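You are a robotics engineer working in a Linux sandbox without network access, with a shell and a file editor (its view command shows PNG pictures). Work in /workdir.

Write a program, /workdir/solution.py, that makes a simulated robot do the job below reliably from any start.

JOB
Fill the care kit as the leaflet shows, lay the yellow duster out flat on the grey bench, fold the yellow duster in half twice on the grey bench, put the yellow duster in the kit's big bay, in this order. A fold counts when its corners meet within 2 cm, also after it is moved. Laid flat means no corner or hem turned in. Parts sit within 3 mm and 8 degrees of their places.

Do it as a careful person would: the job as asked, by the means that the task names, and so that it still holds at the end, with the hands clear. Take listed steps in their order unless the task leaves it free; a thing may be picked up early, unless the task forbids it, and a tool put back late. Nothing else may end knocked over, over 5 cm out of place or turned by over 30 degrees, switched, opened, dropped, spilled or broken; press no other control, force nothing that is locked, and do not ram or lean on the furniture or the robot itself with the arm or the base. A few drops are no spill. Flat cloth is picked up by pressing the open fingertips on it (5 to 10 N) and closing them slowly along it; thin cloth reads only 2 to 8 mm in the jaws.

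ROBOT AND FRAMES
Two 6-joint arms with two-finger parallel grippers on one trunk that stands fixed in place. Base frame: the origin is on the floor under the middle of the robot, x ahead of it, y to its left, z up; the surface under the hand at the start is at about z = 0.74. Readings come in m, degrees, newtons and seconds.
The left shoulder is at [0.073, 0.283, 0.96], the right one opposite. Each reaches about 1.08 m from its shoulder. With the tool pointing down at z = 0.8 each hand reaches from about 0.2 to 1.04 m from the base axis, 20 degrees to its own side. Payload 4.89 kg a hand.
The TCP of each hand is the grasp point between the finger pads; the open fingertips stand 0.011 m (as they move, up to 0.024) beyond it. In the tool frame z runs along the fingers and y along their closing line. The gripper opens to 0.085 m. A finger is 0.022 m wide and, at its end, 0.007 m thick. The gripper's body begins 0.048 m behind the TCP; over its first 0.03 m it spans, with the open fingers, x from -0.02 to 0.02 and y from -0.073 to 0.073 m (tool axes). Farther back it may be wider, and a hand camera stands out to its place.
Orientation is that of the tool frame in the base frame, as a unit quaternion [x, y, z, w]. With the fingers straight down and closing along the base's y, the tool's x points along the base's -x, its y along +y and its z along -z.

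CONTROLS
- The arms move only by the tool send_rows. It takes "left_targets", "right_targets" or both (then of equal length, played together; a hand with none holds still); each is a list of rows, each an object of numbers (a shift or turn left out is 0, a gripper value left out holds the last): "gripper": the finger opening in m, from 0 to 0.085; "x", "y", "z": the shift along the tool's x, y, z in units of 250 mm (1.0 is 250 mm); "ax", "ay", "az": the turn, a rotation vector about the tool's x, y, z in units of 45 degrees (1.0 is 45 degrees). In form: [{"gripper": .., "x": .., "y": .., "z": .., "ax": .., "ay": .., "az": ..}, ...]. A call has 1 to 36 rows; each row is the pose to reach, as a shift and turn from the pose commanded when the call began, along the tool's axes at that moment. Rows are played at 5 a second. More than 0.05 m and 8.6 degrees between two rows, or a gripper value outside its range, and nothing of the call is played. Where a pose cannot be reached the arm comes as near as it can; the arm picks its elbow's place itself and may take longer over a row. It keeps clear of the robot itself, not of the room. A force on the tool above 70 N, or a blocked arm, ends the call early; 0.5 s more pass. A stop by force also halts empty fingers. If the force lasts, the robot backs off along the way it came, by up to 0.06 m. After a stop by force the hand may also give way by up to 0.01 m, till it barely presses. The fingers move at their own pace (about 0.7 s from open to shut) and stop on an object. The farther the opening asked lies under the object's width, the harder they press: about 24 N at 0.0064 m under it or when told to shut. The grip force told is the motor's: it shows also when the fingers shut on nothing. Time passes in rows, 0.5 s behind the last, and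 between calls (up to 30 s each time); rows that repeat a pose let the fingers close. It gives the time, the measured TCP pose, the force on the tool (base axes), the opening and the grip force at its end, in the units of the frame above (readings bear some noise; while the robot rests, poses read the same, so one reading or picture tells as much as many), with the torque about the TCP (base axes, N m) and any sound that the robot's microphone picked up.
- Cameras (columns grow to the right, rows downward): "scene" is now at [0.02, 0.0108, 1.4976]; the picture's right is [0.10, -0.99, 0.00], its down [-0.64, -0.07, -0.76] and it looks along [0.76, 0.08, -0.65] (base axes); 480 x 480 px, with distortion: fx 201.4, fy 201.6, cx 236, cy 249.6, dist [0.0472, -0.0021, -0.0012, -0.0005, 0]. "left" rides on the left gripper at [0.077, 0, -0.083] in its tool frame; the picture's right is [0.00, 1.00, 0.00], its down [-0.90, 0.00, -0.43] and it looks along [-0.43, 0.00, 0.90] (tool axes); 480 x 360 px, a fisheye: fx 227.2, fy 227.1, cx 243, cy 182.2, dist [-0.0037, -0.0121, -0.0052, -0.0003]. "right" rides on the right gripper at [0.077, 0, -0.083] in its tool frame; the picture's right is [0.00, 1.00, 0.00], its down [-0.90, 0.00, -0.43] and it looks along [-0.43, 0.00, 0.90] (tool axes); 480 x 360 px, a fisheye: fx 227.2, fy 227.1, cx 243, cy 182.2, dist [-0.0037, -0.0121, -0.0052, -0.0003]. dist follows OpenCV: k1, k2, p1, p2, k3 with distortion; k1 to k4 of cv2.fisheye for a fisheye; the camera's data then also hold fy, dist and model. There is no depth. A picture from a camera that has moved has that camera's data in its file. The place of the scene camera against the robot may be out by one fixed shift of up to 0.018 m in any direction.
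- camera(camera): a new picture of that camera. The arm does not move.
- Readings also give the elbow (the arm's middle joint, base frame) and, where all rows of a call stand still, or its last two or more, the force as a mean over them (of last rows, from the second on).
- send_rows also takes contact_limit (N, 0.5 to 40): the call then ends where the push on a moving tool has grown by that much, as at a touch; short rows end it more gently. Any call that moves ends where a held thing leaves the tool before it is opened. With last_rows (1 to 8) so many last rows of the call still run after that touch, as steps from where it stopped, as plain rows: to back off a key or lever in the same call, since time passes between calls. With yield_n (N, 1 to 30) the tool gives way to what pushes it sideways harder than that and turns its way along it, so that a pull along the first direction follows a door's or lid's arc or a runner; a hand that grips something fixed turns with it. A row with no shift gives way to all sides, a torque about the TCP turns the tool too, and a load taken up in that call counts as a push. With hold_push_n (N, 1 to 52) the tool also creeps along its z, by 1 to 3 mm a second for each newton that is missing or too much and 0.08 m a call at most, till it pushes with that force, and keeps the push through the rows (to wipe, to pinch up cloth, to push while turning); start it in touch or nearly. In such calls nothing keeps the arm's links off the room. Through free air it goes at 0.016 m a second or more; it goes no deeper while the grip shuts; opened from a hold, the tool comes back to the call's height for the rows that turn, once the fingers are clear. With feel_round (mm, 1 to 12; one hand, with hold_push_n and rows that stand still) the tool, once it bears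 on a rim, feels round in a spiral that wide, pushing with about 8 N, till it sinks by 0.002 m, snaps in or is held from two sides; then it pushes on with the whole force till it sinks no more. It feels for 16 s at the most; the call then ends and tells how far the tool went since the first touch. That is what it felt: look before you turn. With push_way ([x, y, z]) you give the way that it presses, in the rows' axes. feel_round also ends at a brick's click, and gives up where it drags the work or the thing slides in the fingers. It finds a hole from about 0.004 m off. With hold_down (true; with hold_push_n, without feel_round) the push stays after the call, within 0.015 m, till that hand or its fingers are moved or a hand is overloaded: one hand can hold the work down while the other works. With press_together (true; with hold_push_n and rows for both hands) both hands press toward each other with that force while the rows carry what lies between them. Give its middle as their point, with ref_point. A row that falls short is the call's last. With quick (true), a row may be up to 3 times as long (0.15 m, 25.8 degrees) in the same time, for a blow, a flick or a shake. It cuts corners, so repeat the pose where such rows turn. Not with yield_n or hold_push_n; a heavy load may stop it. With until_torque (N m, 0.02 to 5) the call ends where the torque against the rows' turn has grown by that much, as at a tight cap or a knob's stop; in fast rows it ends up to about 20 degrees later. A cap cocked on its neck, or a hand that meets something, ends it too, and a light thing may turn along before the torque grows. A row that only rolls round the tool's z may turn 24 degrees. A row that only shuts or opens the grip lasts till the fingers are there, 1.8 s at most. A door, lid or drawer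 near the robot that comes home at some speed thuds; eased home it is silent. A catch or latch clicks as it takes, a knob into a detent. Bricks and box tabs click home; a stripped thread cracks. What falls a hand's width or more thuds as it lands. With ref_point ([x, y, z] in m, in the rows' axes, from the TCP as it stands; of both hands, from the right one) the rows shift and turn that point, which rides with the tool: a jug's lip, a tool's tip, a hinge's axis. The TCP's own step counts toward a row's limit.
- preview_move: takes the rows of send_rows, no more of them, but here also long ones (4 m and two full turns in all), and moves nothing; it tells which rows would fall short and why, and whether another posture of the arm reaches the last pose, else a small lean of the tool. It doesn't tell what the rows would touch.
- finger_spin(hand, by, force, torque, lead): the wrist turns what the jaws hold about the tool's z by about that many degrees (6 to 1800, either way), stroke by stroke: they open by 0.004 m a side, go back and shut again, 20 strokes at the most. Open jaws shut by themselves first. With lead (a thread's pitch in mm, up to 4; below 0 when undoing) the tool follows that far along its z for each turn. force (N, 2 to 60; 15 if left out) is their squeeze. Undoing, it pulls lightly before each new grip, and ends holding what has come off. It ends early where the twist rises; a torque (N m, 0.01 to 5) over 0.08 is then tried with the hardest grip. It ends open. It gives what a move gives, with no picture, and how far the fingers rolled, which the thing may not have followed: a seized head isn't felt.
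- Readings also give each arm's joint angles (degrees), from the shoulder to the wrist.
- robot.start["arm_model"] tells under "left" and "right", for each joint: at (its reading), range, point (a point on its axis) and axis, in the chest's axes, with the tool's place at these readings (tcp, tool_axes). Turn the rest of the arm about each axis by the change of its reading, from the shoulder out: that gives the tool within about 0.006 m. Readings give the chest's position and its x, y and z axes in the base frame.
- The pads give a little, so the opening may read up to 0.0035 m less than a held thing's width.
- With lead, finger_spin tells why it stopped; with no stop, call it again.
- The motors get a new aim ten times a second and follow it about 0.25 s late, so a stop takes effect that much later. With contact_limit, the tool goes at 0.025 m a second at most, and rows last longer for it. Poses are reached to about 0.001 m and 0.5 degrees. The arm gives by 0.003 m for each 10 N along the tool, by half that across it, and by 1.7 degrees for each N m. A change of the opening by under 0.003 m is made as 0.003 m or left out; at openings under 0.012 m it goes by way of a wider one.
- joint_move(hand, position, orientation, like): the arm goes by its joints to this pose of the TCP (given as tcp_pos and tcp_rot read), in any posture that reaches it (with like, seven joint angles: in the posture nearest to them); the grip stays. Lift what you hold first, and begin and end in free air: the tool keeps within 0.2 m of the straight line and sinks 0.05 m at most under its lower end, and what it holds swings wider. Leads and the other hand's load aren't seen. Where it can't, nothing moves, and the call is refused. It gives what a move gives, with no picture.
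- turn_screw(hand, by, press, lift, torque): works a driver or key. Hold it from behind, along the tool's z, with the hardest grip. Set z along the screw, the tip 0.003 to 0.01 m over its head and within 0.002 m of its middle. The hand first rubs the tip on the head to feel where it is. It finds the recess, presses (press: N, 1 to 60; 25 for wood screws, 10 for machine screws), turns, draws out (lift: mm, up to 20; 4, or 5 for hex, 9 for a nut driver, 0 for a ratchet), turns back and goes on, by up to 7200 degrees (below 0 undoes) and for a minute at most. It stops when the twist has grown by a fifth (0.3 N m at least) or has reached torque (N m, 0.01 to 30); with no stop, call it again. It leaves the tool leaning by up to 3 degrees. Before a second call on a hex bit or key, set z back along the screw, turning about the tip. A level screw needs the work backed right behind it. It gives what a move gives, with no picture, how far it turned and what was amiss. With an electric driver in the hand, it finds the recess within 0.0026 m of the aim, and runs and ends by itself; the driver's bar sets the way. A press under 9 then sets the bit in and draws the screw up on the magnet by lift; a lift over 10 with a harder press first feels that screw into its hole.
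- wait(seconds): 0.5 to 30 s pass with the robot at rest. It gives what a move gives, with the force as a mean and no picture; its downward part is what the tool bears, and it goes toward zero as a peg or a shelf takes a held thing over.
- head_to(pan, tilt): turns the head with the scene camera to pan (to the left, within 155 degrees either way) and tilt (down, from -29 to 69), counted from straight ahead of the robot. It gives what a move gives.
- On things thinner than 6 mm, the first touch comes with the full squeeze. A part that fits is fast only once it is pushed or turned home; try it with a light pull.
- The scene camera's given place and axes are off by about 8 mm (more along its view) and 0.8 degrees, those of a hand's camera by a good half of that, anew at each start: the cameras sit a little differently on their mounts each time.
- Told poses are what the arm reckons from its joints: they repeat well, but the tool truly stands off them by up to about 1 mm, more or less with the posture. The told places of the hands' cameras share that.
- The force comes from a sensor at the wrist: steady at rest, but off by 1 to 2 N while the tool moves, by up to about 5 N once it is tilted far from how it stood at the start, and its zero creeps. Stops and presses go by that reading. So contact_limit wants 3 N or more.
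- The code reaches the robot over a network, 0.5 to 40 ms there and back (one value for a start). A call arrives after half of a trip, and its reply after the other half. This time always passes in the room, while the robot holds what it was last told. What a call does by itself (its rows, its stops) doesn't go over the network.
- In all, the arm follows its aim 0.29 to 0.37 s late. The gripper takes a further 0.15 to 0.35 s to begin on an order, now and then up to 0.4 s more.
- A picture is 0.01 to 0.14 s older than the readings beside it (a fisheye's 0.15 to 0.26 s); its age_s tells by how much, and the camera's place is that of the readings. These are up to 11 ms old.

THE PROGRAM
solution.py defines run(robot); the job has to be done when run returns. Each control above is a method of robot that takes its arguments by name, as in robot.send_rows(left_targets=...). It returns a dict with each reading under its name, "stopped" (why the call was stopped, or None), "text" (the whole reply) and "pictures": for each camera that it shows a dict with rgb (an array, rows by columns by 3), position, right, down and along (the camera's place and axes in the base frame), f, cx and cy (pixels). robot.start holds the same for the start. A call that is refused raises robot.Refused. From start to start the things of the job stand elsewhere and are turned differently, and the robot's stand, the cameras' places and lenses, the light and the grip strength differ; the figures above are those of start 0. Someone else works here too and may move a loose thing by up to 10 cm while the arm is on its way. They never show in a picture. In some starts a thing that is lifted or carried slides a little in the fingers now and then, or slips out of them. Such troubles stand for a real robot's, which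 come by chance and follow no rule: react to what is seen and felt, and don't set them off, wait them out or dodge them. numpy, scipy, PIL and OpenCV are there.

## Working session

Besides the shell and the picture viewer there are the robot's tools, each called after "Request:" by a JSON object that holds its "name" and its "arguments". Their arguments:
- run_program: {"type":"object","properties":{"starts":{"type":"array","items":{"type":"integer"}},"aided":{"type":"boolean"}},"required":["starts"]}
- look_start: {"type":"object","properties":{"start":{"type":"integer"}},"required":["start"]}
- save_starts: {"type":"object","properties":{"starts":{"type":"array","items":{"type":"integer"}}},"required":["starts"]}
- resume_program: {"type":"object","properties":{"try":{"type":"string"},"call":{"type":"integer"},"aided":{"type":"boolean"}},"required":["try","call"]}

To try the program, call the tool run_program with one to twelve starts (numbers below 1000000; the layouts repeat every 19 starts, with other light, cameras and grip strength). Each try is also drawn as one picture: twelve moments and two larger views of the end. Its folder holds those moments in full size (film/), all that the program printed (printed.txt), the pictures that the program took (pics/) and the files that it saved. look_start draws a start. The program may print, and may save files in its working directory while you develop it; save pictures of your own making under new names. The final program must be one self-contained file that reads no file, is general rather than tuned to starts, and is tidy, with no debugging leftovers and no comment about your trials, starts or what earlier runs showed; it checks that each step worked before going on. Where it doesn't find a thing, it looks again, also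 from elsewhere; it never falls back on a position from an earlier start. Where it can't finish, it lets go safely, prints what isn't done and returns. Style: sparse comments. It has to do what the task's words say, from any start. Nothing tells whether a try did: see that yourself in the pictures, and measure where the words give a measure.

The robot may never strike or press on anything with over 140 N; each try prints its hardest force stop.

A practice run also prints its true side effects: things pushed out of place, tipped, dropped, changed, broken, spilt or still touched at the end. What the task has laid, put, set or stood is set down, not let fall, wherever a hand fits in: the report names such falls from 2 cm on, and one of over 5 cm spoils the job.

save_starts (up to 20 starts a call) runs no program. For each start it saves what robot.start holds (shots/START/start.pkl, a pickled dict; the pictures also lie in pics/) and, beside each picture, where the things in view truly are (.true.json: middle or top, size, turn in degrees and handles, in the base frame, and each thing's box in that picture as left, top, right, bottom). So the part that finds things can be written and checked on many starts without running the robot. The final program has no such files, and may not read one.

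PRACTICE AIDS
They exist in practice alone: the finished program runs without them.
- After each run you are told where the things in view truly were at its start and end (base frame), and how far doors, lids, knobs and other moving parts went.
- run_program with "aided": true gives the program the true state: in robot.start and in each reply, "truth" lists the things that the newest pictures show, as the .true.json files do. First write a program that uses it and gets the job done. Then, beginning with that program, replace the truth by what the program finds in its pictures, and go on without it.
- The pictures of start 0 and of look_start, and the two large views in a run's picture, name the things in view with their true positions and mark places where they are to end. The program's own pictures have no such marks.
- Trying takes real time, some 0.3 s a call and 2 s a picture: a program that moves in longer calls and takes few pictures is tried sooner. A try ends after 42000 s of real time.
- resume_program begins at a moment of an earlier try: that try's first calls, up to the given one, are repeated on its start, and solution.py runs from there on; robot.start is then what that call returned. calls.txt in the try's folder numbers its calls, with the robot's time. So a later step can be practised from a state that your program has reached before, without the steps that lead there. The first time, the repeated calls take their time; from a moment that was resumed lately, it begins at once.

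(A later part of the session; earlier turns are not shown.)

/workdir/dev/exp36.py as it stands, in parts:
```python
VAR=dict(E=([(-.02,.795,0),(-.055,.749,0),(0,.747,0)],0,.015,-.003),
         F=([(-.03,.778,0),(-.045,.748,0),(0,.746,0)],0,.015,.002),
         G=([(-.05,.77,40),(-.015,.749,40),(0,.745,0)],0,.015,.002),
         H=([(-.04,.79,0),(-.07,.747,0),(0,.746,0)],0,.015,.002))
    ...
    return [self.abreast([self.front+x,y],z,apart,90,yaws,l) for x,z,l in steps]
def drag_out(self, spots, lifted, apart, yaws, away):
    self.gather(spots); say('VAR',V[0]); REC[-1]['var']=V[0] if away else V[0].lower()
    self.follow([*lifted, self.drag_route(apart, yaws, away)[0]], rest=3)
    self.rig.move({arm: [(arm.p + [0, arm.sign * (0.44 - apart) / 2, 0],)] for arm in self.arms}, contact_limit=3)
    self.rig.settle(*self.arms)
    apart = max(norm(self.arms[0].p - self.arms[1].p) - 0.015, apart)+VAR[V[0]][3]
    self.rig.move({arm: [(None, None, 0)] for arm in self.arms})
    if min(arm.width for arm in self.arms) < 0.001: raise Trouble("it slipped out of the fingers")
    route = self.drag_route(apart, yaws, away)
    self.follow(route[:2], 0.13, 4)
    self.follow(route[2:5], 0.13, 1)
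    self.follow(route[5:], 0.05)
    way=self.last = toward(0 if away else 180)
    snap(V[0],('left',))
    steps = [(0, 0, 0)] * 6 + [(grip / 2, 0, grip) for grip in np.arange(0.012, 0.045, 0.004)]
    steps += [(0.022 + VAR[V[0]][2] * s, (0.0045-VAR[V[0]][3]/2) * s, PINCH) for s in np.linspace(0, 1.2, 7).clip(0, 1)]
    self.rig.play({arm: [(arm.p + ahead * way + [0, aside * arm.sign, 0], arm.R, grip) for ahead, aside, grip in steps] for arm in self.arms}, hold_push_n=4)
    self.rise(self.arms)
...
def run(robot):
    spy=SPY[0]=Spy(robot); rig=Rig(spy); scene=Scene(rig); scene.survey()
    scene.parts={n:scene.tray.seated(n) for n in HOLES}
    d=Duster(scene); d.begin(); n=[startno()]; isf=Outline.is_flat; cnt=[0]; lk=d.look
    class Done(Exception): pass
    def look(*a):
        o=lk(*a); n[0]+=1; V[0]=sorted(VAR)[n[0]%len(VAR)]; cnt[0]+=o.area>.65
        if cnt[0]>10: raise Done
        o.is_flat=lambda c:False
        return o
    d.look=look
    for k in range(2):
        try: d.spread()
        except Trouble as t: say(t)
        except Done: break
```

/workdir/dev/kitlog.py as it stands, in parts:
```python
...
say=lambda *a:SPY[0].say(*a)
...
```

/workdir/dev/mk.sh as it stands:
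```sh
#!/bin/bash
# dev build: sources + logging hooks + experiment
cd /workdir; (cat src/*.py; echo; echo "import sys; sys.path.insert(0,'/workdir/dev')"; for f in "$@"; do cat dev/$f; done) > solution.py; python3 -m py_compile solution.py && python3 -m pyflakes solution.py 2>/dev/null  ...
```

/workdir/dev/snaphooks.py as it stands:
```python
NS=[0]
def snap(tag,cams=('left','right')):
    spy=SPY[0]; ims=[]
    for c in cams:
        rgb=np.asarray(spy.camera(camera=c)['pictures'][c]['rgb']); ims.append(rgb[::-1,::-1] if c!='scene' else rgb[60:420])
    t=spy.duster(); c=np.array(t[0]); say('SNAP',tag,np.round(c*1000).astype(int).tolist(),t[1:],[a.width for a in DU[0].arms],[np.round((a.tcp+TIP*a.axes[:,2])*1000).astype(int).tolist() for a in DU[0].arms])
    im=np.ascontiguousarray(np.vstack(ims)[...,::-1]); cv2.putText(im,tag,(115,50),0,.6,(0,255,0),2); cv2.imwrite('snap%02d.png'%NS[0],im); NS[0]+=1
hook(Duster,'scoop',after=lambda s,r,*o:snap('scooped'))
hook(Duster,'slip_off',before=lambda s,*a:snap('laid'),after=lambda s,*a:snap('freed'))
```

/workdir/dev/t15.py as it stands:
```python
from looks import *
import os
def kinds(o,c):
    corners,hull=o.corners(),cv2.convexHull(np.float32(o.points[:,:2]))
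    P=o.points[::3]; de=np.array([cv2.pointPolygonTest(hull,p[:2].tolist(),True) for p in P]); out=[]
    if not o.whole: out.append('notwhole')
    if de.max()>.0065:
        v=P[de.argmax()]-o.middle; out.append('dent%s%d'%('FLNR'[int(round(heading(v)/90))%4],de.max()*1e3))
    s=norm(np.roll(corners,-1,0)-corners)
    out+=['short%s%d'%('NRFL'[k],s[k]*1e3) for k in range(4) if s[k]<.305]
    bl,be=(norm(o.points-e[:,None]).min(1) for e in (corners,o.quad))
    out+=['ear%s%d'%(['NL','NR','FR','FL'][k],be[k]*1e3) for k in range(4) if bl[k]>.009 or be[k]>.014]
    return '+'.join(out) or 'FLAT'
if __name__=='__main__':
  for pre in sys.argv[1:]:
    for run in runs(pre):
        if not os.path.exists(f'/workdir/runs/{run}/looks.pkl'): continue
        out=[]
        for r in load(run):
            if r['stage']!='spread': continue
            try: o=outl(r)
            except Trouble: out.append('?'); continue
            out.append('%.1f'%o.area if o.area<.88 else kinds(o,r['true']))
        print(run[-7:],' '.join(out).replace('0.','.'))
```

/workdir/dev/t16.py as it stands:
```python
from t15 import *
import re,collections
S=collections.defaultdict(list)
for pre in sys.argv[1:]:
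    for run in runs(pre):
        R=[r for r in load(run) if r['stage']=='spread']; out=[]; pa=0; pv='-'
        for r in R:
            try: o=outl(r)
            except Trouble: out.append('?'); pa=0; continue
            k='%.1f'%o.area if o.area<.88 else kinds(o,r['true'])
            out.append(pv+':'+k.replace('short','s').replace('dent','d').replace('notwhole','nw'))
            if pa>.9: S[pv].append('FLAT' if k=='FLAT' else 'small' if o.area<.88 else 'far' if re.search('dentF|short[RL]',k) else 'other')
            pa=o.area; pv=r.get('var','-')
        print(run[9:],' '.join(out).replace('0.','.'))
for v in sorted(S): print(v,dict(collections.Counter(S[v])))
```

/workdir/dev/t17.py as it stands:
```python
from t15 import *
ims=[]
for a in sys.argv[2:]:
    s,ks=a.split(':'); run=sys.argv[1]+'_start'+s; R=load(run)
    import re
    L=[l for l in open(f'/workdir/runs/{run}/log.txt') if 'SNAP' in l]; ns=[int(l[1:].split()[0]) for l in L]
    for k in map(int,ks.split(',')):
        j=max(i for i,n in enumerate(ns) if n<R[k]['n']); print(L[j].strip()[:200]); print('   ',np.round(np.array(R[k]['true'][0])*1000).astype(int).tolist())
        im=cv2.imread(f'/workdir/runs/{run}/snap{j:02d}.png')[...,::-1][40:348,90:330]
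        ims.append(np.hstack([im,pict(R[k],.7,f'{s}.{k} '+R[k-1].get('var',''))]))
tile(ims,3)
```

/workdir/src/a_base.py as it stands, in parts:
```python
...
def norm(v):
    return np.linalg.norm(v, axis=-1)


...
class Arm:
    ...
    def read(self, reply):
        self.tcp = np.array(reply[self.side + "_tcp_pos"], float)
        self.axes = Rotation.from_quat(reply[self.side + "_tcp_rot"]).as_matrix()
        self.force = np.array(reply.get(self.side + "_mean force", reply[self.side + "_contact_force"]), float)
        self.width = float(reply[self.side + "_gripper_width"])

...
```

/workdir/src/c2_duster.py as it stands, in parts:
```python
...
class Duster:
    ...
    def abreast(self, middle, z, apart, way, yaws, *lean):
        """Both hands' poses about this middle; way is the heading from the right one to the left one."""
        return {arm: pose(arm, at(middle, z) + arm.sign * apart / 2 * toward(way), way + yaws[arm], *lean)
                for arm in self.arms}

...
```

Request:
{"name": "run_program", "arguments": {"starts": [206,207,2,6,109,103,100,102], "aided": true}}

```text
start 206: the program ran to its end; ended at 690 s after 245 calls; force stops 0; side effects: none; picture: runs/090_start206/film.png
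truly, at the start (base frame, m): green wax tin middle [0.596, -0.483, 0.766], turned -116.0 degrees; red wax tin middle [0.458, -0.332, 0.766], turned 123.0 degrees; oil bottle middle [0.714, -0.4, 0.79], turned 72.0 degrees; cream filler stick middle [0.484, -0.467, 0.783], turned -94.0 degrees; orange filler stick middle [0.508, -0.415, 0.783], turned -94.0 degrees; brown filler stick middle [0.598, -0.351, 0.783], turned -94.0 degrees; black filler stick middle [0.583, -0.412, 0.783], turned -94.0 degrees; round wax brush middle [0.789, -0.343, 0.753], turned -94.0 degrees; yellow duster middle [0.611, -0.104, 0.762], its own corners [[0.687, -0.066, 0.741], [0.695, -0.168, 0.749], [0.573, -0.056, 0.77], [0.602, -0.027, 0.741]], 19% lying open; grey bench top [0.745, -0.09, 0.74], turned -90.0 degrees; kit's big bay top [0.544, 0.235, 0.746], turned -90.0 degrees; polish parts board middle [0.593, -0.413, 0.744], turned -94.0 degrees; care kit tray middle [0.605, 0.235, 0.751], turned -90.0 degrees; care kit leaflet middle [0.926, -0.045, 0.873], turned -87.0 degrees
truly, at the end (base frame, m): green wax tin middle [0.596, -0.483, 0.766], turned -116.0 degrees; red wax tin middle [0.458, -0.332, 0.766], turned 123.0 degrees; oil bottle middle [0.714, -0.4, 0.79], turned 72.0 degrees; cream filler stick middle [0.484, -0.467, 0.783], turned -94.0 degrees; orange filler stick middle [0.508, -0.415, 0.783], turned -94.0 degrees; brown filler stick middle [0.598, -0.351, 0.783], turned -94.0 degrees; black filler stick middle [0.583, -0.412, 0.783], turned -94.0 degrees; round wax brush middle [0.789, -0.343, 0.753], turned -94.0 degrees; yellow duster middle [0.589, -0.065, 0.743], its own corners [[0.452, 0.1, 0.741], [0.735, 0.072, 0.748], [0.74, -0.23, 0.741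], [0.424, -0.209, 0.741]], 93% lying open; grey bench top [0.745, -0.09, 0.74], turned -90.0 degrees; kit's big bay top [0.544, 0.235, 0.746], turned -90.0 degrees; care kit tray middle [0.605, 0.235, 0.751], turned -90.0 degrees; polish parts board middle [0.593, -0.413, 0.744], turned -94.0 degrees; care kit leaflet middle [0.926, -0.045, 0.873], turned -87.0 degrees

start 207: the program ran to its end; ended at 722 s after 260 calls; force stops 0; side effects: none; picture: runs/090_start207/film.png
truly, at the start (base frame, m): green wax tin middle [0.798, -0.484, 0.766], turned 16.0 degrees; red wax tin middle [0.581, -0.349, 0.766], turned -93.0 degrees; oil bottle middle [0.785, -0.404, 0.79], turned 163.0 degrees; cream filler stick middle [0.57, -0.473, 0.783], turned -93.0 degrees; orange filler stick middle [0.592, -0.42, 0.783], turned -93.0 degrees; brown filler stick middle [0.68, -0.354, 0.783], turned -93.0 degrees; black filler stick middle [0.668, -0.415, 0.783], turned -93.0 degrees; round wax brush middle [0.76, -0.346, 0.788], turned 74.0 degrees; yellow duster middle [0.687, -0.069, 0.76], its own corners [[0.755, -0.032, 0.754], [0.763, -0.142, 0.741], [0.655, -0.023, 0.784], [0.698, 0.043, 0.741]], 21% lying open; grey bench top [0.845, -0.09, 0.74], turned -90.0 degrees; kit's big bay top [0.644, 0.235, 0.746], turned -90.0 degrees; polish parts board middle [0.678, -0.416, 0.744], turned -93.0 degrees; care kit tray middle [0.705, 0.235, 0.751], turned -90.0 degrees
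truly, at the end (base frame, m): green wax tin middle [0.798, -0.484, 0.766], turned 16.0 degrees; red wax tin middle [0.581, -0.349, 0.766], turned -93.0 degrees; oil bottle middle [0.785, -0.404, 0.79], turned 163.0 degrees; cream filler stick middle [0.57, -0.473, 0.783], turned -93.0 degrees; orange filler stick middle [0.592, -0.42, 0.783], turned -93.0 degrees; brown filler stick middle [0.68, -0.354, 0.783], turned -93.0 degrees; black filler stick middle [0.668, -0.415, 0.783], turned -93.0 degrees; round wax brush middle [0.76, -0.346, 0.788], turned 74.0 degrees; yellow duster middle [0.656, -0.074, 0.747], its own corners [[0.732, -0.171, 0.742], [0.542, -0.231, 0.741], [0.525, 0.072, 0.741], [0.738, 0.071, 0.741]], 68% lying open; grey bench top [0.845, -0.09, 0.74], turned -90.0 degrees; kit's big bay top [0.644, 0.235, 0.746], turned -90.0 degrees; care kit tray middle [0.705, 0.235, 0.751], turned -90.0 degrees; polish parts board middle [0.678, -0.416, 0.744], turned -93.0 degrees; care kit leaflet middle [1.0, -0.133, 0.873], turned -82.0 degrees

start 2: the program ran to its end; ended at 564 s after 211 calls; force stops 0; side effects: none; picture: runs/090_start2/film.png
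truly, at the start (base frame, m): green wax tin middle [0.511, -0.24, 0.766], turned 22.0 degrees; red wax tin middle [0.444, -0.337, 0.764], turned 176.0 degrees; oil bottle middle [0.732, -0.236, 0.79], turned -5.0 degrees; cream filler stick middle [0.514, -0.383, 0.783], turned -76.0 degrees; orange filler stick middle [0.52, -0.326, 0.783], turned -76.0 degrees; brown filler stick middle [0.586, -0.238, 0.783], turned -76.0 degrees; black filler stick middle [0.591, -0.3, 0.783], turned -76.0 degrees; round wax brush middle [0.699, -0.319, 0.788], turned 16.0 degrees; yellow duster middle [0.604, -0.014, 0.762], its own corners [[0.658, 0.052, 0.741], [0.701, -0.037, 0.741], [0.585, 0.015, 0.797], [0.57, 0.09, 0.741]], 20% lying open; grey bench top [0.745, 0.01, 0.74], turned -90.0 degrees; kit's big bay top [0.544, 0.335, 0.746], turned -90.0 degrees; polish parts board middle [0.601, -0.298, 0.744], turned -76.0 degrees; care kit tray middle [0.605, 0.335, 0.751], turned -90.0 degrees; care kit leaflet middle [0.915, 0.045, 0.873], turned -95.0 degrees
truly, at the end (base frame, m): green wax tin middle [0.511, -0.24, 0.766], turned 22.0 degrees; red wax tin middle [0.444, -0.337, 0.764], turned 176.0 degrees; oil bottle middle [0.732, -0.236, 0.79], turned -5.0 degrees; cream filler stick middle [0.514, -0.383, 0.783], turned -76.0 degrees; orange filler stick middle [0.52, -0.326, 0.783], turned -76.0 degrees; brown filler stick middle [0.586, -0.238, 0.783], turned -76.0 degrees; black filler stick middle [0.591, -0.3, 0.783], turned -76.0 degrees; round wax brush middle [0.699, -0.319, 0.788], turned 16.0 degrees; yellow duster middle [0.579, 0.027, 0.742], its own corners [[0.739, 0.184, 0.741], [0.424, 0.179, 0.741], [0.423, -0.134, 0.741], [0.739, -0.122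, 0.741]], 98% lying open; grey bench top [0.745, 0.01, 0.74], turned -90.0 degrees; kit's big bay top [0.544, 0.335, 0.746], turned -90.0 degrees; care kit tray middle [0.605, 0.335, 0.751], turned -90.0 degrees; polish parts board middle [0.601, -0.298, 0.744], turned -76.0 degrees; care kit leaflet middle [0.915, 0.045, 0.873], turned -95.0 degrees

start 6: the program ran to its end; ended at 622 s after 228 calls; force stops 0; side effects: none; picture: runs/090_start6/film.png
truly, at the start (base frame, m): green wax tin middle [0.892, -0.367, 0.763], turned -48.0 degrees; red wax tin middle [0.668, -0.29, 0.766], turned -83.0 degrees; oil bottle middle [0.802, -0.334, 0.79], turned -70.0 degrees; cream filler stick middle [0.617, -0.42, 0.783], turned -97.0 degrees; orange filler stick middle [0.643, -0.369, 0.783], turned -97.0 degrees; brown filler stick middle [0.736, -0.309, 0.783], turned -97.0 degrees; black filler stick middle [0.719, -0.37, 0.783], turned -97.0 degrees; round wax brush middle [0.81, -0.434, 0.788], turned -83.0 degrees; yellow duster middle [0.729, -0.072, 0.761], its own corners [[0.77, -0.007, 0.741], [0.832, -0.082, 0.743], [0.684, -0.051, 0.79], [0.663, 0.025, 0.741]], 21% lying open; grey bench top [0.895, -0.04, 0.74], turned -90.0 degrees; kit's big bay top [0.694, 0.285, 0.746], turned -90.0 degrees; polish parts board middle [0.729, -0.371, 0.744], turned -97.0 degrees; care kit tray middle [0.755, 0.285, 0.751], turned -90.0 degrees
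truly, at the end (base frame, m): green wax tin middle [0.892, -0.367, 0.763], turned -48.0 degrees; red wax tin middle [0.668, -0.29, 0.766], turned -83.0 degrees; oil bottle middle [0.802, -0.334, 0.79], turned -70.0 degrees; cream filler stick middle [0.617, -0.42, 0.783], turned -97.0 degrees; orange filler stick middle [0.643, -0.369, 0.783], turned -97.0 degrees; brown filler stick middle [0.736, -0.309, 0.783], turned -97.0 degrees; black filler stick middle [0.719, -0.37, 0.783], turned -97.0 degrees; round wax brush middle [0.81, -0.434, 0.788], turned -83.0 degrees; yellow duster middle [0.729, -0.026, 0.741], its own corners [[0.572, -0.186, 0.741], [0.887, -0.183, 0.741], [0.886, 0.133, 0.741], [0.572, 0.128, 0.745]], 100% lying open; grey bench top [0.895, -0.04, 0.74], turned -90.0 degrees; kit's big bay top [0.694, 0.285, 0.746], turned -90.0 degrees; care kit tray middle [0.755, 0.285, 0.751], turned -90.0 degrees; polish parts board middle [0.729, -0.371, 0.744], turned -97.0 degrees; care kit leaflet middle [1.071, -0.017, 0.873], turned -96.0 degrees

start 109: the program ran to its end; ended at 1215 s after 440 calls; force stops 0; side effects: none; picture: runs/090_start109/film.png
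truly, at the start (base frame, m): green wax tin middle [0.723, -0.33, 0.766], turned -153.0 degrees; red wax tin middle [0.561, -0.363, 0.766], turned 90.0 degrees; oil bottle middle [0.75, -0.236, 0.79], turned -74.0 degrees; cream filler stick middle [0.515, -0.362, 0.783], turned -92.0 degrees; orange filler stick middle [0.537, -0.309, 0.783], turned -92.0 degrees; brown filler stick middle [0.624, -0.242, 0.783], turned -92.0 degrees; black filler stick middle [0.612, -0.303, 0.783], turned -92.0 degrees; round wax brush middle [0.654, -0.379, 0.788], turned 129.0 degrees; yellow duster middle [0.576, 0.027, 0.759], its own corners [[0.637, 0.057, 0.741], [0.66, -0.037, 0.741], [0.581, 0.069, 0.79], [0.558, 0.101, 0.741]], 20% lying open; grey bench top [0.795, 0.01, 0.74], turned -90.0 degrees; kit's big bay top [0.594, 0.335, 0.746], turned -90.0 degrees; polish parts board middle [0.622, -0.304, 0.744], turned -92.0 degrees; care kit tray middle [0.655, 0.335, 0.751], turned -90.0 degrees
truly, at the end (base frame, m): green wax tin middle [0.723, -0.33, 0.766], turned -153.0 degrees; red wax tin middle [0.561, -0.363, 0.766], turned 90.0 degrees; oil bottle middle [0.83, -0.227, 0.757], turned -92.0 degrees; cream filler stick middle [0.515, -0.362, 0.783], turned -92.0 degrees; orange filler stick middle [0.537, -0.309, 0.783], turned -92.0 degrees; brown filler stick middle [0.668, -0.249, 0.756], turned 108.0 degrees; black filler stick middle [0.612, -0.303, 0.783], turned -92.0 degrees; round wax brush middle [0.654, -0.379, 0.788], turned 129.0 degrees; yellow duster middle [0.631, 0.021, 0.743], its own corners [[0.789, -0.078, 0.741], [0.788, 0.172, 0.742], [0.473, 0.167, 0.741], [0.477, -0.083, 0.741]], 91% lying open; grey bench top [0.795, 0.01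, 0.74], turned -90.0 degrees; kit's big bay top [0.594, 0.335, 0.746], turned -90.0 degrees; care kit tray middle [0.655, 0.335, 0.751], turned -90.0 degrees; polish parts board middle [0.622, -0.304, 0.744], turned -92.0 degrees; care kit leaflet middle [0.947, -0.032, 0.873], turned -83.0 degrees

start 103: the program ran to its end; ended at 791 s after 288 calls; force stops 0; side effects: none; picture: runs/090_start103/film.png
truly, at the start (base frame, m): green wax tin middle [0.798, -0.359, 0.766], turned 40.0 degrees; red wax tin middle [0.527, -0.306, 0.766], turned -83.0 degrees; oil bottle middle [0.595, -0.258, 0.79], turned -162.0 degrees; cream filler stick middle [0.571, -0.386, 0.783], turned -88.0 degrees; orange filler stick middle [0.589, -0.331, 0.783], turned -88.0 degrees; brown filler stick middle [0.671, -0.257, 0.783], turned -88.0 degrees; black filler stick middle [0.663, -0.32, 0.783], turned -88.0 degrees; round wax brush middle [0.492, -0.362, 0.78], turned 65.0 degrees; yellow duster middle [0.574, 0.037, 0.761], its own corners [[0.627, 0.062, 0.741], [0.672, -0.006, 0.741], [0.542, 0.08, 0.784], [0.516, 0.113, 0.741]], 20% lying open; grey bench top [0.795, 0.01, 0.74], turned -90.0 degrees; kit's big bay top [0.594, 0.335, 0.746], turned -90.0 degrees; polish parts board middle [0.673, -0.319, 0.744], turned -88.0 degrees; care kit tray middle [0.655, 0.335, 0.751], turned -90.0 degrees
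truly, at the end (base frame, m): green wax tin middle [0.798, -0.359, 0.766], turned 40.0 degrees; red wax tin middle [0.527, -0.306, 0.766], turned -83.0 degrees; oil bottle middle [0.595, -0.258, 0.79], turned -162.0 degrees; cream filler stick middle [0.571, -0.386, 0.783], turned -88.0 degrees; orange filler stick middle [0.589, -0.331, 0.783], turned -88.0 degrees; brown filler stick middle [0.667, -0.261, 0.783], turned -92.0 degrees; black filler stick middle [0.663, -0.32, 0.783], turned -88.0 degrees; round wax brush middle [0.492, -0.362, 0.78], turned 65.0 degrees; yellow duster middle [0.586, 0.033, 0.744], its own corners [[0.507, -0.13, 0.746], [0.489, 0.179, 0.741], [0.711, 0.199, 0.741], [0.713, -0.107, 0.751]], 70% lying open; grey bench top [0.795, 0.01, 0.74], turned -90.0 degrees; kit's big bay top [0.594, 0.335, 0.746], turned -90.0 degrees; care kit tray middle [0.655, 0.335, 0.751], turned -90.0 degrees; polish parts board middle [0.673, -0.319, 0.744], turned -88.0 degrees; care kit leaflet middle [0.943, -0.017, 0.873], turned -89.0 degrees

start 100: the program ran to its end; ended at 739 s after 269 calls; force stops 0; side effects: none; picture: runs/090_start100/film.png
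truly, at the start (base frame, m): green wax tin middle [0.552, -0.305, 0.766], turned -106.0 degrees; red wax tin middle [0.419, -0.189, 0.766], turned 151.0 degrees; oil bottle middle [0.587, -0.181, 0.79], turned 21.0 degrees; cream filler stick middle [0.447, -0.321, 0.783], turned -81.0 degrees; orange filler stick middle [0.459, -0.265, 0.783], turned -81.0 degrees; brown filler stick middle [0.532, -0.183, 0.783], turned -81.0 degrees; black filler stick middle [0.531, -0.245, 0.783], turned -81.0 degrees; round wax brush middle [0.71, -0.241, 0.78], turned -5.0 degrees; yellow duster middle [0.524, 0.035, 0.764], its own corners [[0.578, 0.054, 0.741], [0.593, -0.029, 0.741], [0.506, 0.065, 0.807], [0.545, 0.136, 0.741]], 20% lying open; grey bench top [0.695, 0.06, 0.74], turned -90.0 degrees; kit's big bay top [0.494, 0.385, 0.746], turned -90.0 degrees; care kit tray middle [0.555, 0.385, 0.751], turned -90.0 degrees; polish parts board middle [0.541, -0.244, 0.744], turned -81.0 degrees; care kit leaflet middle [0.842, 0.028, 0.873], turned -84.0 degrees
truly, at the end (base frame, m): green wax tin middle [0.552, -0.305, 0.766], turned -106.0 degrees; red wax tin middle [0.419, -0.189, 0.766], turned 151.0 degrees; oil bottle middle [0.587, -0.181, 0.79], turned 21.0 degrees; cream filler stick middle [0.447, -0.321, 0.783], turned -81.0 degrees; orange filler stick middle [0.459, -0.265, 0.783], turned -81.0 degrees; brown filler stick middle [0.532, -0.183, 0.783], turned -81.0 degrees; black filler stick middle [0.531, -0.245, 0.783], turned -81.0 degrees; round wax brush middle [0.71, -0.241, 0.78], turned -5.0 degrees; yellow duster middle [0.559, 0.075, 0.743], its own corners [[0.412, 0.238, 0.741], [0.406, -0.071, 0.741], [0.691, -0.082, 0.741],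 [0.702, 0.227, 0.748]], 92% lying open; grey bench top [0.695, 0.06, 0.74], turned -90.0 degrees; kit's big bay top [0.494, 0.385, 0.746], turned -90.0 degrees; care kit tray middle [0.555, 0.385, 0.751], turned -90.0 degrees; polish parts board middle [0.541, -0.244, 0.744], turned -81.0 degrees; care kit leaflet middle [0.842, 0.028, 0.873], turned -84.0 degrees

start 102: the program ran to its end; ended at 616 s after 228 calls; force stops 0; side effects: none; picture: runs/090_start102/film.png
truly, at the start (base frame, m): green wax tin middle [0.569, -0.404, 0.766], turned 20.0 degrees; red wax tin middle [0.388, -0.284, 0.766], turned -99.0 degrees; oil bottle middle [0.499, -0.431, 0.79], turned 47.0 degrees; cream filler stick middle [0.413, -0.422, 0.783], turned -88.0 degrees; orange filler stick middle [0.432, -0.368, 0.783], turned -88.0 degrees; brown filler stick middle [0.515, -0.295, 0.783], turned -88.0 degrees; black filler stick middle [0.507, -0.358, 0.783], turned -88.0 degrees; round wax brush middle [0.703, -0.298, 0.78], turned 75.0 degrees; yellow duster middle [0.47, -0.079, 0.758], its own corners [[0.526, -0.047, 0.741], [0.581, -0.102, 0.741], [0.399, -0.061, 0.741], [0.449, 0.019, 0.741]], 23% lying open; grey bench top [0.695, -0.04, 0.74], turned -90.0 degrees; kit's big bay top [0.494, 0.285, 0.746], turned -90.0 degrees; polish parts board middle [0.517, -0.357, 0.744], turned -88.0 degrees; care kit tray middle [0.555, 0.285, 0.751], turned -90.0 degrees; care kit leaflet middle [0.85, 0.002, 0.873], turned -88.0 degrees
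truly, at the end (base frame, m): green wax tin middle [0.569, -0.404, 0.766], turned 20.0 degrees; red wax tin middle [0.388, -0.284, 0.766], turned -99.0 degrees; oil bottle middle [0.499, -0.431, 0.79], turned 47.0 degrees; cream filler stick middle [0.413, -0.422, 0.783], turned -88.0 degrees; orange filler stick middle [0.432, -0.368, 0.783], turned -88.0 degrees; brown filler stick middle [0.515, -0.295, 0.783], turned -88.0 degrees; black filler stick middle [0.507, -0.358, 0.783], turned -88.0 degrees; round wax brush middle [0.703, -0.298, 0.78], turned 75.0 degrees; yellow duster middle [0.533, -0.01, 0.742], its own corners [[0.691, 0.092, 0.741], [0.377, 0.096, 0.741], [0.379, -0.163, 0.746], [0.69, -0.162, 0.741]], 89% lying open; grey bench top [0.695, -0.04, 0.74], turned -90.0 degrees; kit's big bay top [0.494, 0.286, 0.746], turned -90.0 degrees; care kit tray middle [0.555, 0.286, 0.751], turned -90.0 degrees; polish parts board middle [0.517, -0.357, 0.744], turned -88.0 degrees; care kit leaflet middle [0.85, 0.002, 0.873], turned -88.0 degrees
```

```bash
cd /workdir/dev && python3 t16.py 090; grep -h "duster:" ../runs/090*/log.txt | cut -c1-90 | sort | uniq -c
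```

```text
2 -:.2 H:.7 e:.7 F:dF27 G:FLAT H:dF10 E:.8 F:dF18+sF295+sL277 G:FLAT H:dF24+sR272 E:.8 F:dF23
6 -:.2 H:.6 e:.8 F:sL278 g:.8 H:sR274 e:.8 F:.8 g:.9 H:.9 E:.8 f:.8 G:FLAT
100 -:.2 -:.2 G:.4 -:.4 E:.4 F:.7 G:nw+dR16+sR292+earNL15+earFL11 H:dF14+sL278+earNL14 E:.8 F:.7 g:.9 H:dF20+sR302 E:.9 f:.7 G:FLAT H:sR289+sL293
102 -:.2 H:.5 E:.8 f:.8 G:dF21 H:dF8+sR296+sL261 E:.8 F:.8 g:.9 H:dF8+sR280+sL285 E:.9 F:dF16+sR282 G:sN279+sF287
103 -:.2 -:.2 F:.5 g:.8 H:.8 e:.7 F:dF10+sR277+sL272+earFR14 G:dF7+sN298+sF285 H:.8 E:.8 f:sR302 G:dF19 H:.4 E:.5 -:.3 G:.9 h:.7
109 -:.2 G:.5 H:.4 E:.4 -:.4 G:.5 h:.3 E:.5 -:.3 G:.4 H:.4 e:.4 f:.4 -:.2 H:.3 E:.7 f:.7 G:dF7 H:FLAT E:.8 F:.8 g:sR278+sL278+earFR15 H:.9 E:.8 f:.9 G:sN273+sF284
206 -:.2 H:.4 e:.6 F:nw+dF11+sR292+sF287+sL272+earFL31 G:dF18+earNL14 H:dR11+sR280+sL277+earNR15 E:.8 F:dF21+sL276 G:dL9 H:dF26+sR298+sL285 E:dL8+sR280+sL267 F:.8 g:dN20+sR250 H:dF25+sL283
207 -:.2 E:.4 -:.4 g:.6 H:dF11+sR278+sF279+sL298+earFL27 E:dF10+sR277+sF304+sL269+earNL17 F:.9 g:.8 H:.8 E:.9 F:dF12+sR268+earFL7 G:FLAT h:.8 E:.8 f:.7
E {'small': 7, 'far': 2}
G {'FLAT': 3, 'other': 2, 'far': 3}
H {'far': 7, 'small': 3, 'FLAT': 1}
e {'small': 1}
g {'small': 1}
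h {'small': 1}
      1 duster: it slipped out of the fingers
      1 duster: stopped in row 19 (left hand): the held thing left the tool; the commanded pose is
      1 duster: stopped in row 3 (left hand): the held thing left the tool; the commanded pose is 
      1 duster: stopped in row 3 (right hand): the held thing left the tool; the commanded pose is
      2 duster: the fingers did not get hold of it
```

```bash
cd /workdir/dev && python3 t17.py 090 2:4,5,6,7,9 102:4,12 103:11 206:4,8 109:17 6:12 | cut -c1-150
```

```text
[87 214s 881r] SNAP G [[406, 185, 741], [404, -129, 741], [679, -133, 740], [691, 186, 741]] (0.9, 0.76) [0.0024, 0.0024] [[675, 168, 745], [674, -120
    [[426, 185, 741], [428, -129, 741], [739, -127, 741], [740, 186, 741]]
[104 261s 1082r] SNAP H [[407, -139, 741], [690, -126, 741], [689, 180, 741], [404, 177, 741]] (0.89, 0.764) [0.0024, 0.0024] [[674, 165, 746], [676, 
    [[423, -136, 741], [735, -129, 741], [739, 182, 742], [423, 179, 741]]
[121 313s 1303r] SNAP E [[688, -122, 741], [698, 172, 742], [465, 214, 741], [433, -100, 741]] (0.77, 0.769) [0.0024, 0.0024] [[675, 165, 748], [675, 
    [[728, -121, 741], [730, 164, 741], [484, 213, 741], [452, -100, 741]]
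[138 360s 1509r] SNAP F [[663, 183, 754], [409, 184, 741], [405, -132, 741], [689, -113, 741]] (0.87, 0.764) [0.0024, 0.0024] [[677, 163, 747], [675, 
    [[691, 194, 745], [425, 183, 741], [424, -132, 741], [740, -111, 741]]
[172 451s 1871r] SNAP H [[436, -160, 741], [689, -127, 741], [689, 181, 741], [408, 156, 741]] (0.85, 0.765) [0.0024, 0.0024] [[676, 167, 746], [675, 
    [[451, -158, 741], [732, -116, 741], [740, 179, 741], [424, 157, 741]]
[87 207s 761r] SNAP G [[373, -197, 741], [641, -172, 741], [639, 132, 741], [356, 118, 742]] (0.88, 0.764) [0.0022, 0.0022] [[626, 120, 746], [625, -1
    [[382, -188, 741], [695, -174, 746], [686, 134, 743], [373, 125, 742]]
[223 603s 2496r] SNAP G [[641, 90, 741], [356, 96, 741], [357, -164, 746], [640, -157, 741]] (0.82, 0.767) [0.0041, 0.0022] [[626, 105, 746], [624, -1
    [[691, 92, 741], [377, 96, 741], [379, -163, 746], [690, -162, 741]]
[201 540s 2386r] SNAP G [[738, -120, 741], [741, 185, 741], [455, 192, 741], [456, -124, 741]] (0.89, 0.771) [0.0023, 0.0023] [[725, 168, 745], [724, 
    [[790, -122, 741], [792, 184, 743], [475, 192, 741], [474, -124, 741]]
[87 226s 1079r] SNAP G [[411, -228, 741], [421, 74, 751], [685, 90, 741], [693, -215, 741]] (0.87, 0.762) [0.0024, 0.0024] [[675, 62, 745], [677, -203
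    [[426, -223, 741], [437, 76, 751], [739, 88, 741], [741, -218, 742]]
[155 430s 1965r] SNAP G [[686, 92, 744], [692, -213, 745], [406, -231, 741], [407, 84, 741]] (0.91, 0.759) [0.0024, 0.0024] [[674, 70, 744], [675, -21
    [[728, 93, 741], [738, -215, 749], [426, -227, 741], [424, 84, 741]]
[299 826s 4035r] SNAP G [[739, 182, 743], [454, 182, 742], [457, -133, 741], [739, -121, 750]] (0.91, 0.765) [0.0025, 0.0025] [[724, 165, 745], [725, 
    [[802, 172, 743], [489, 168, 742], [494, -146, 741], [802, -139, 749]]
[223 609s 2576r] SNAP G [[554, -186, 741], [838, -182, 741], [837, 132, 741], [556, 129, 745]] (0.93, 0.762) [0.0024, 0.0024] [[825, 119, 746], [823, 
    [[572, -186, 741], [887, -183, 741], [886, 133, 741], [572, 128, 745]]
```

View /workdir/dev/a.png

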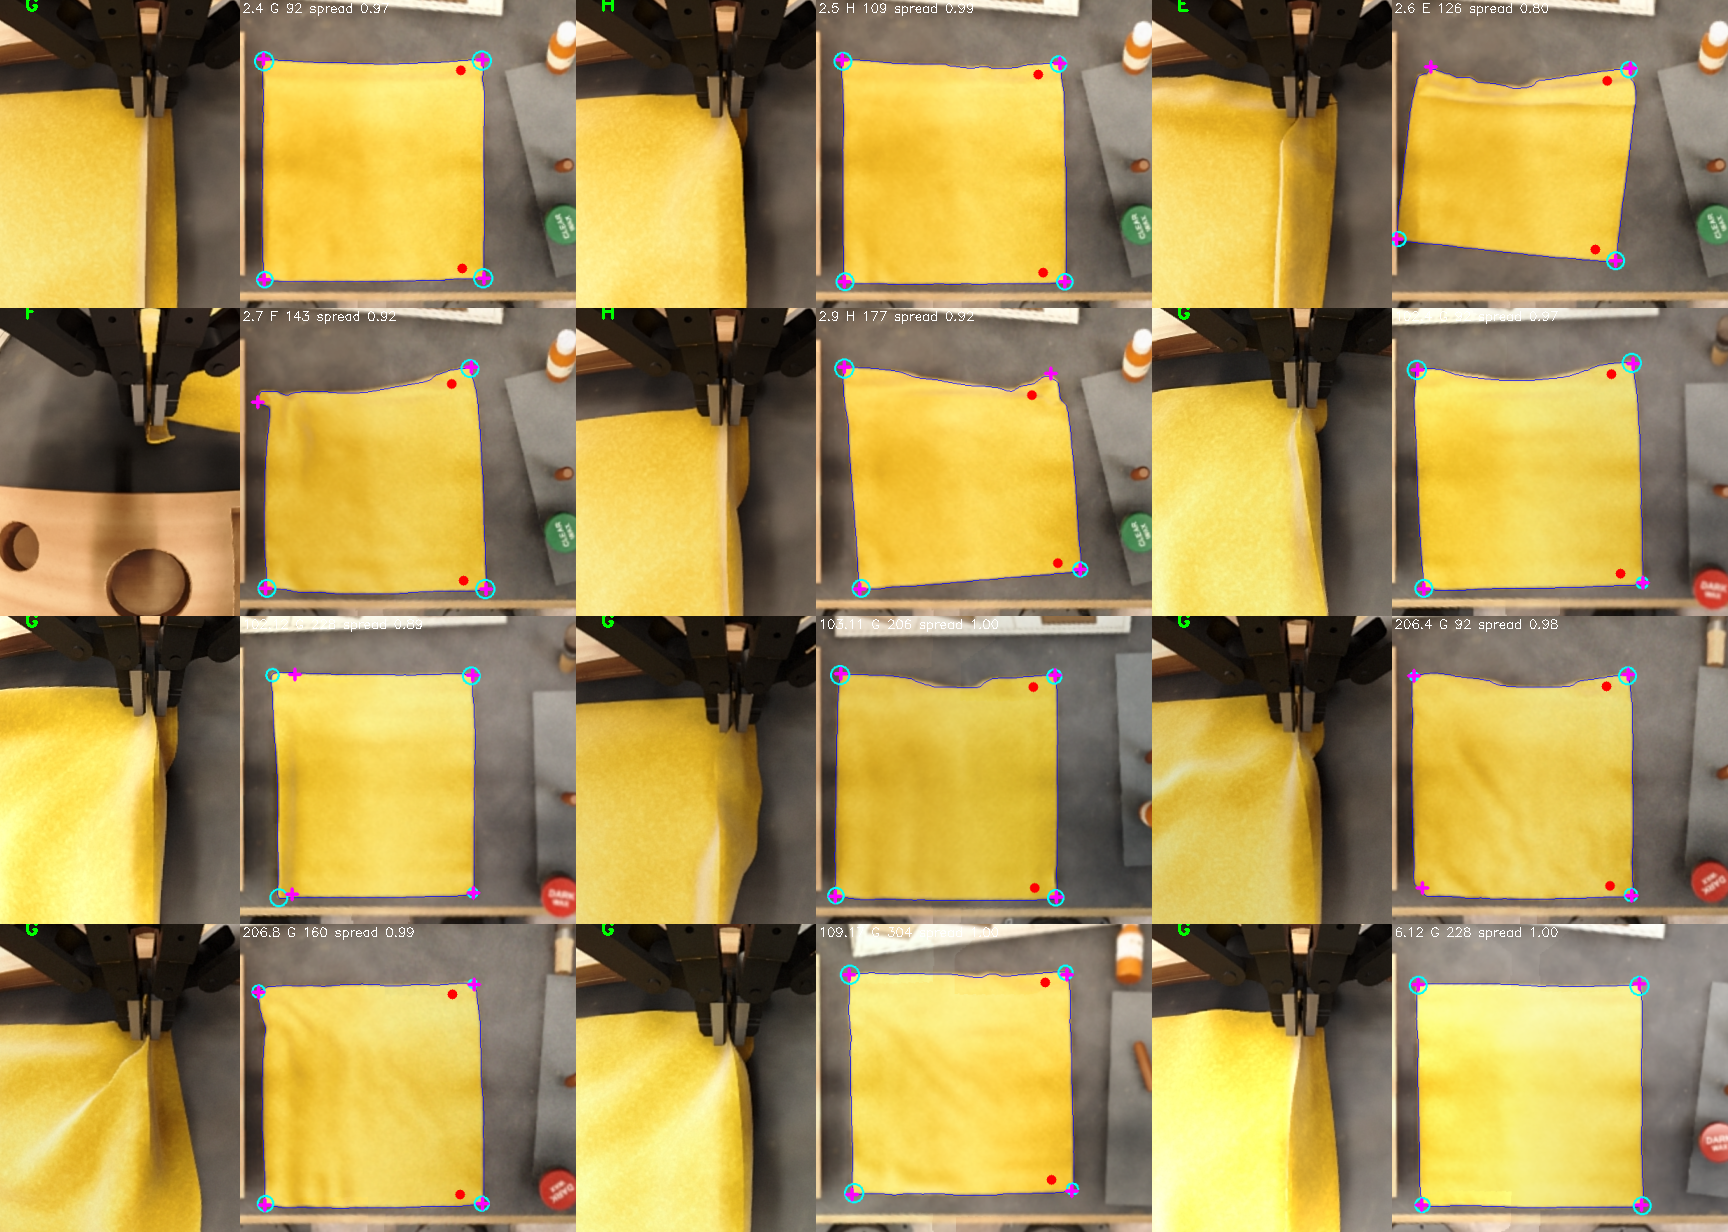

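```bash
cd /workdir && python3 - <<'E'
s=open('dev/exp36.py').read()
i=s.index('def drag_out')
head='''VAR=dict(I=([(-.007,.765,40),(0,.749,40),(0,.745,0)],0,.015,.002),
         J=([(-.025,.765,50),(-.006,.75,50),(0,.745,0)],0,.015,.002),
         K=([(-.004,.765,0),(0,.75,0),(0,.745,0)],0,.015,.002))
V=['I']
def drag_route(self,apart,yaws,away):
    y=self.y-max(apart/2-.138,0); a=VAR[V[0]][0]
    steps=([(.06,1.11,0),(-.025,1.11,0),(-.025,.855,0),(.1,.8,0)]+[(.273+x,z,-l) for x,z,l in a] if away else
           [(.3,1.075,0),(.355,1.028,0),(.305,.985,0),(.165,.845,0)]+[(.082-x,z,l) for x,z,l in a])
    return [self.abreast([self.front+x,y],z,apart,90,yaws,l) for x,z,l in steps]
'''
s=head+s[i:]
s=s.replace("apart = max(norm(self.arms[0].p - self.arms[1].p) - 0.015, apart)+VAR[V[0]][3]","apart = max(norm(self.arms[0].p - self.arms[1].p) - 0.008, apart+.002)")
s=s.replace("snap(V[0],('left',))","snap(V[0],('left',)); say('  forces',[a.force for a in self.arms])")
s=s.replace("for k in range(2):","for k in range(1):")
open('dev/exp37.py','w').write(s)
E
bash dev/mk.sh kitlog.py clothlog.py snaphooks.py exp37.py
```

```text
(no output)
```

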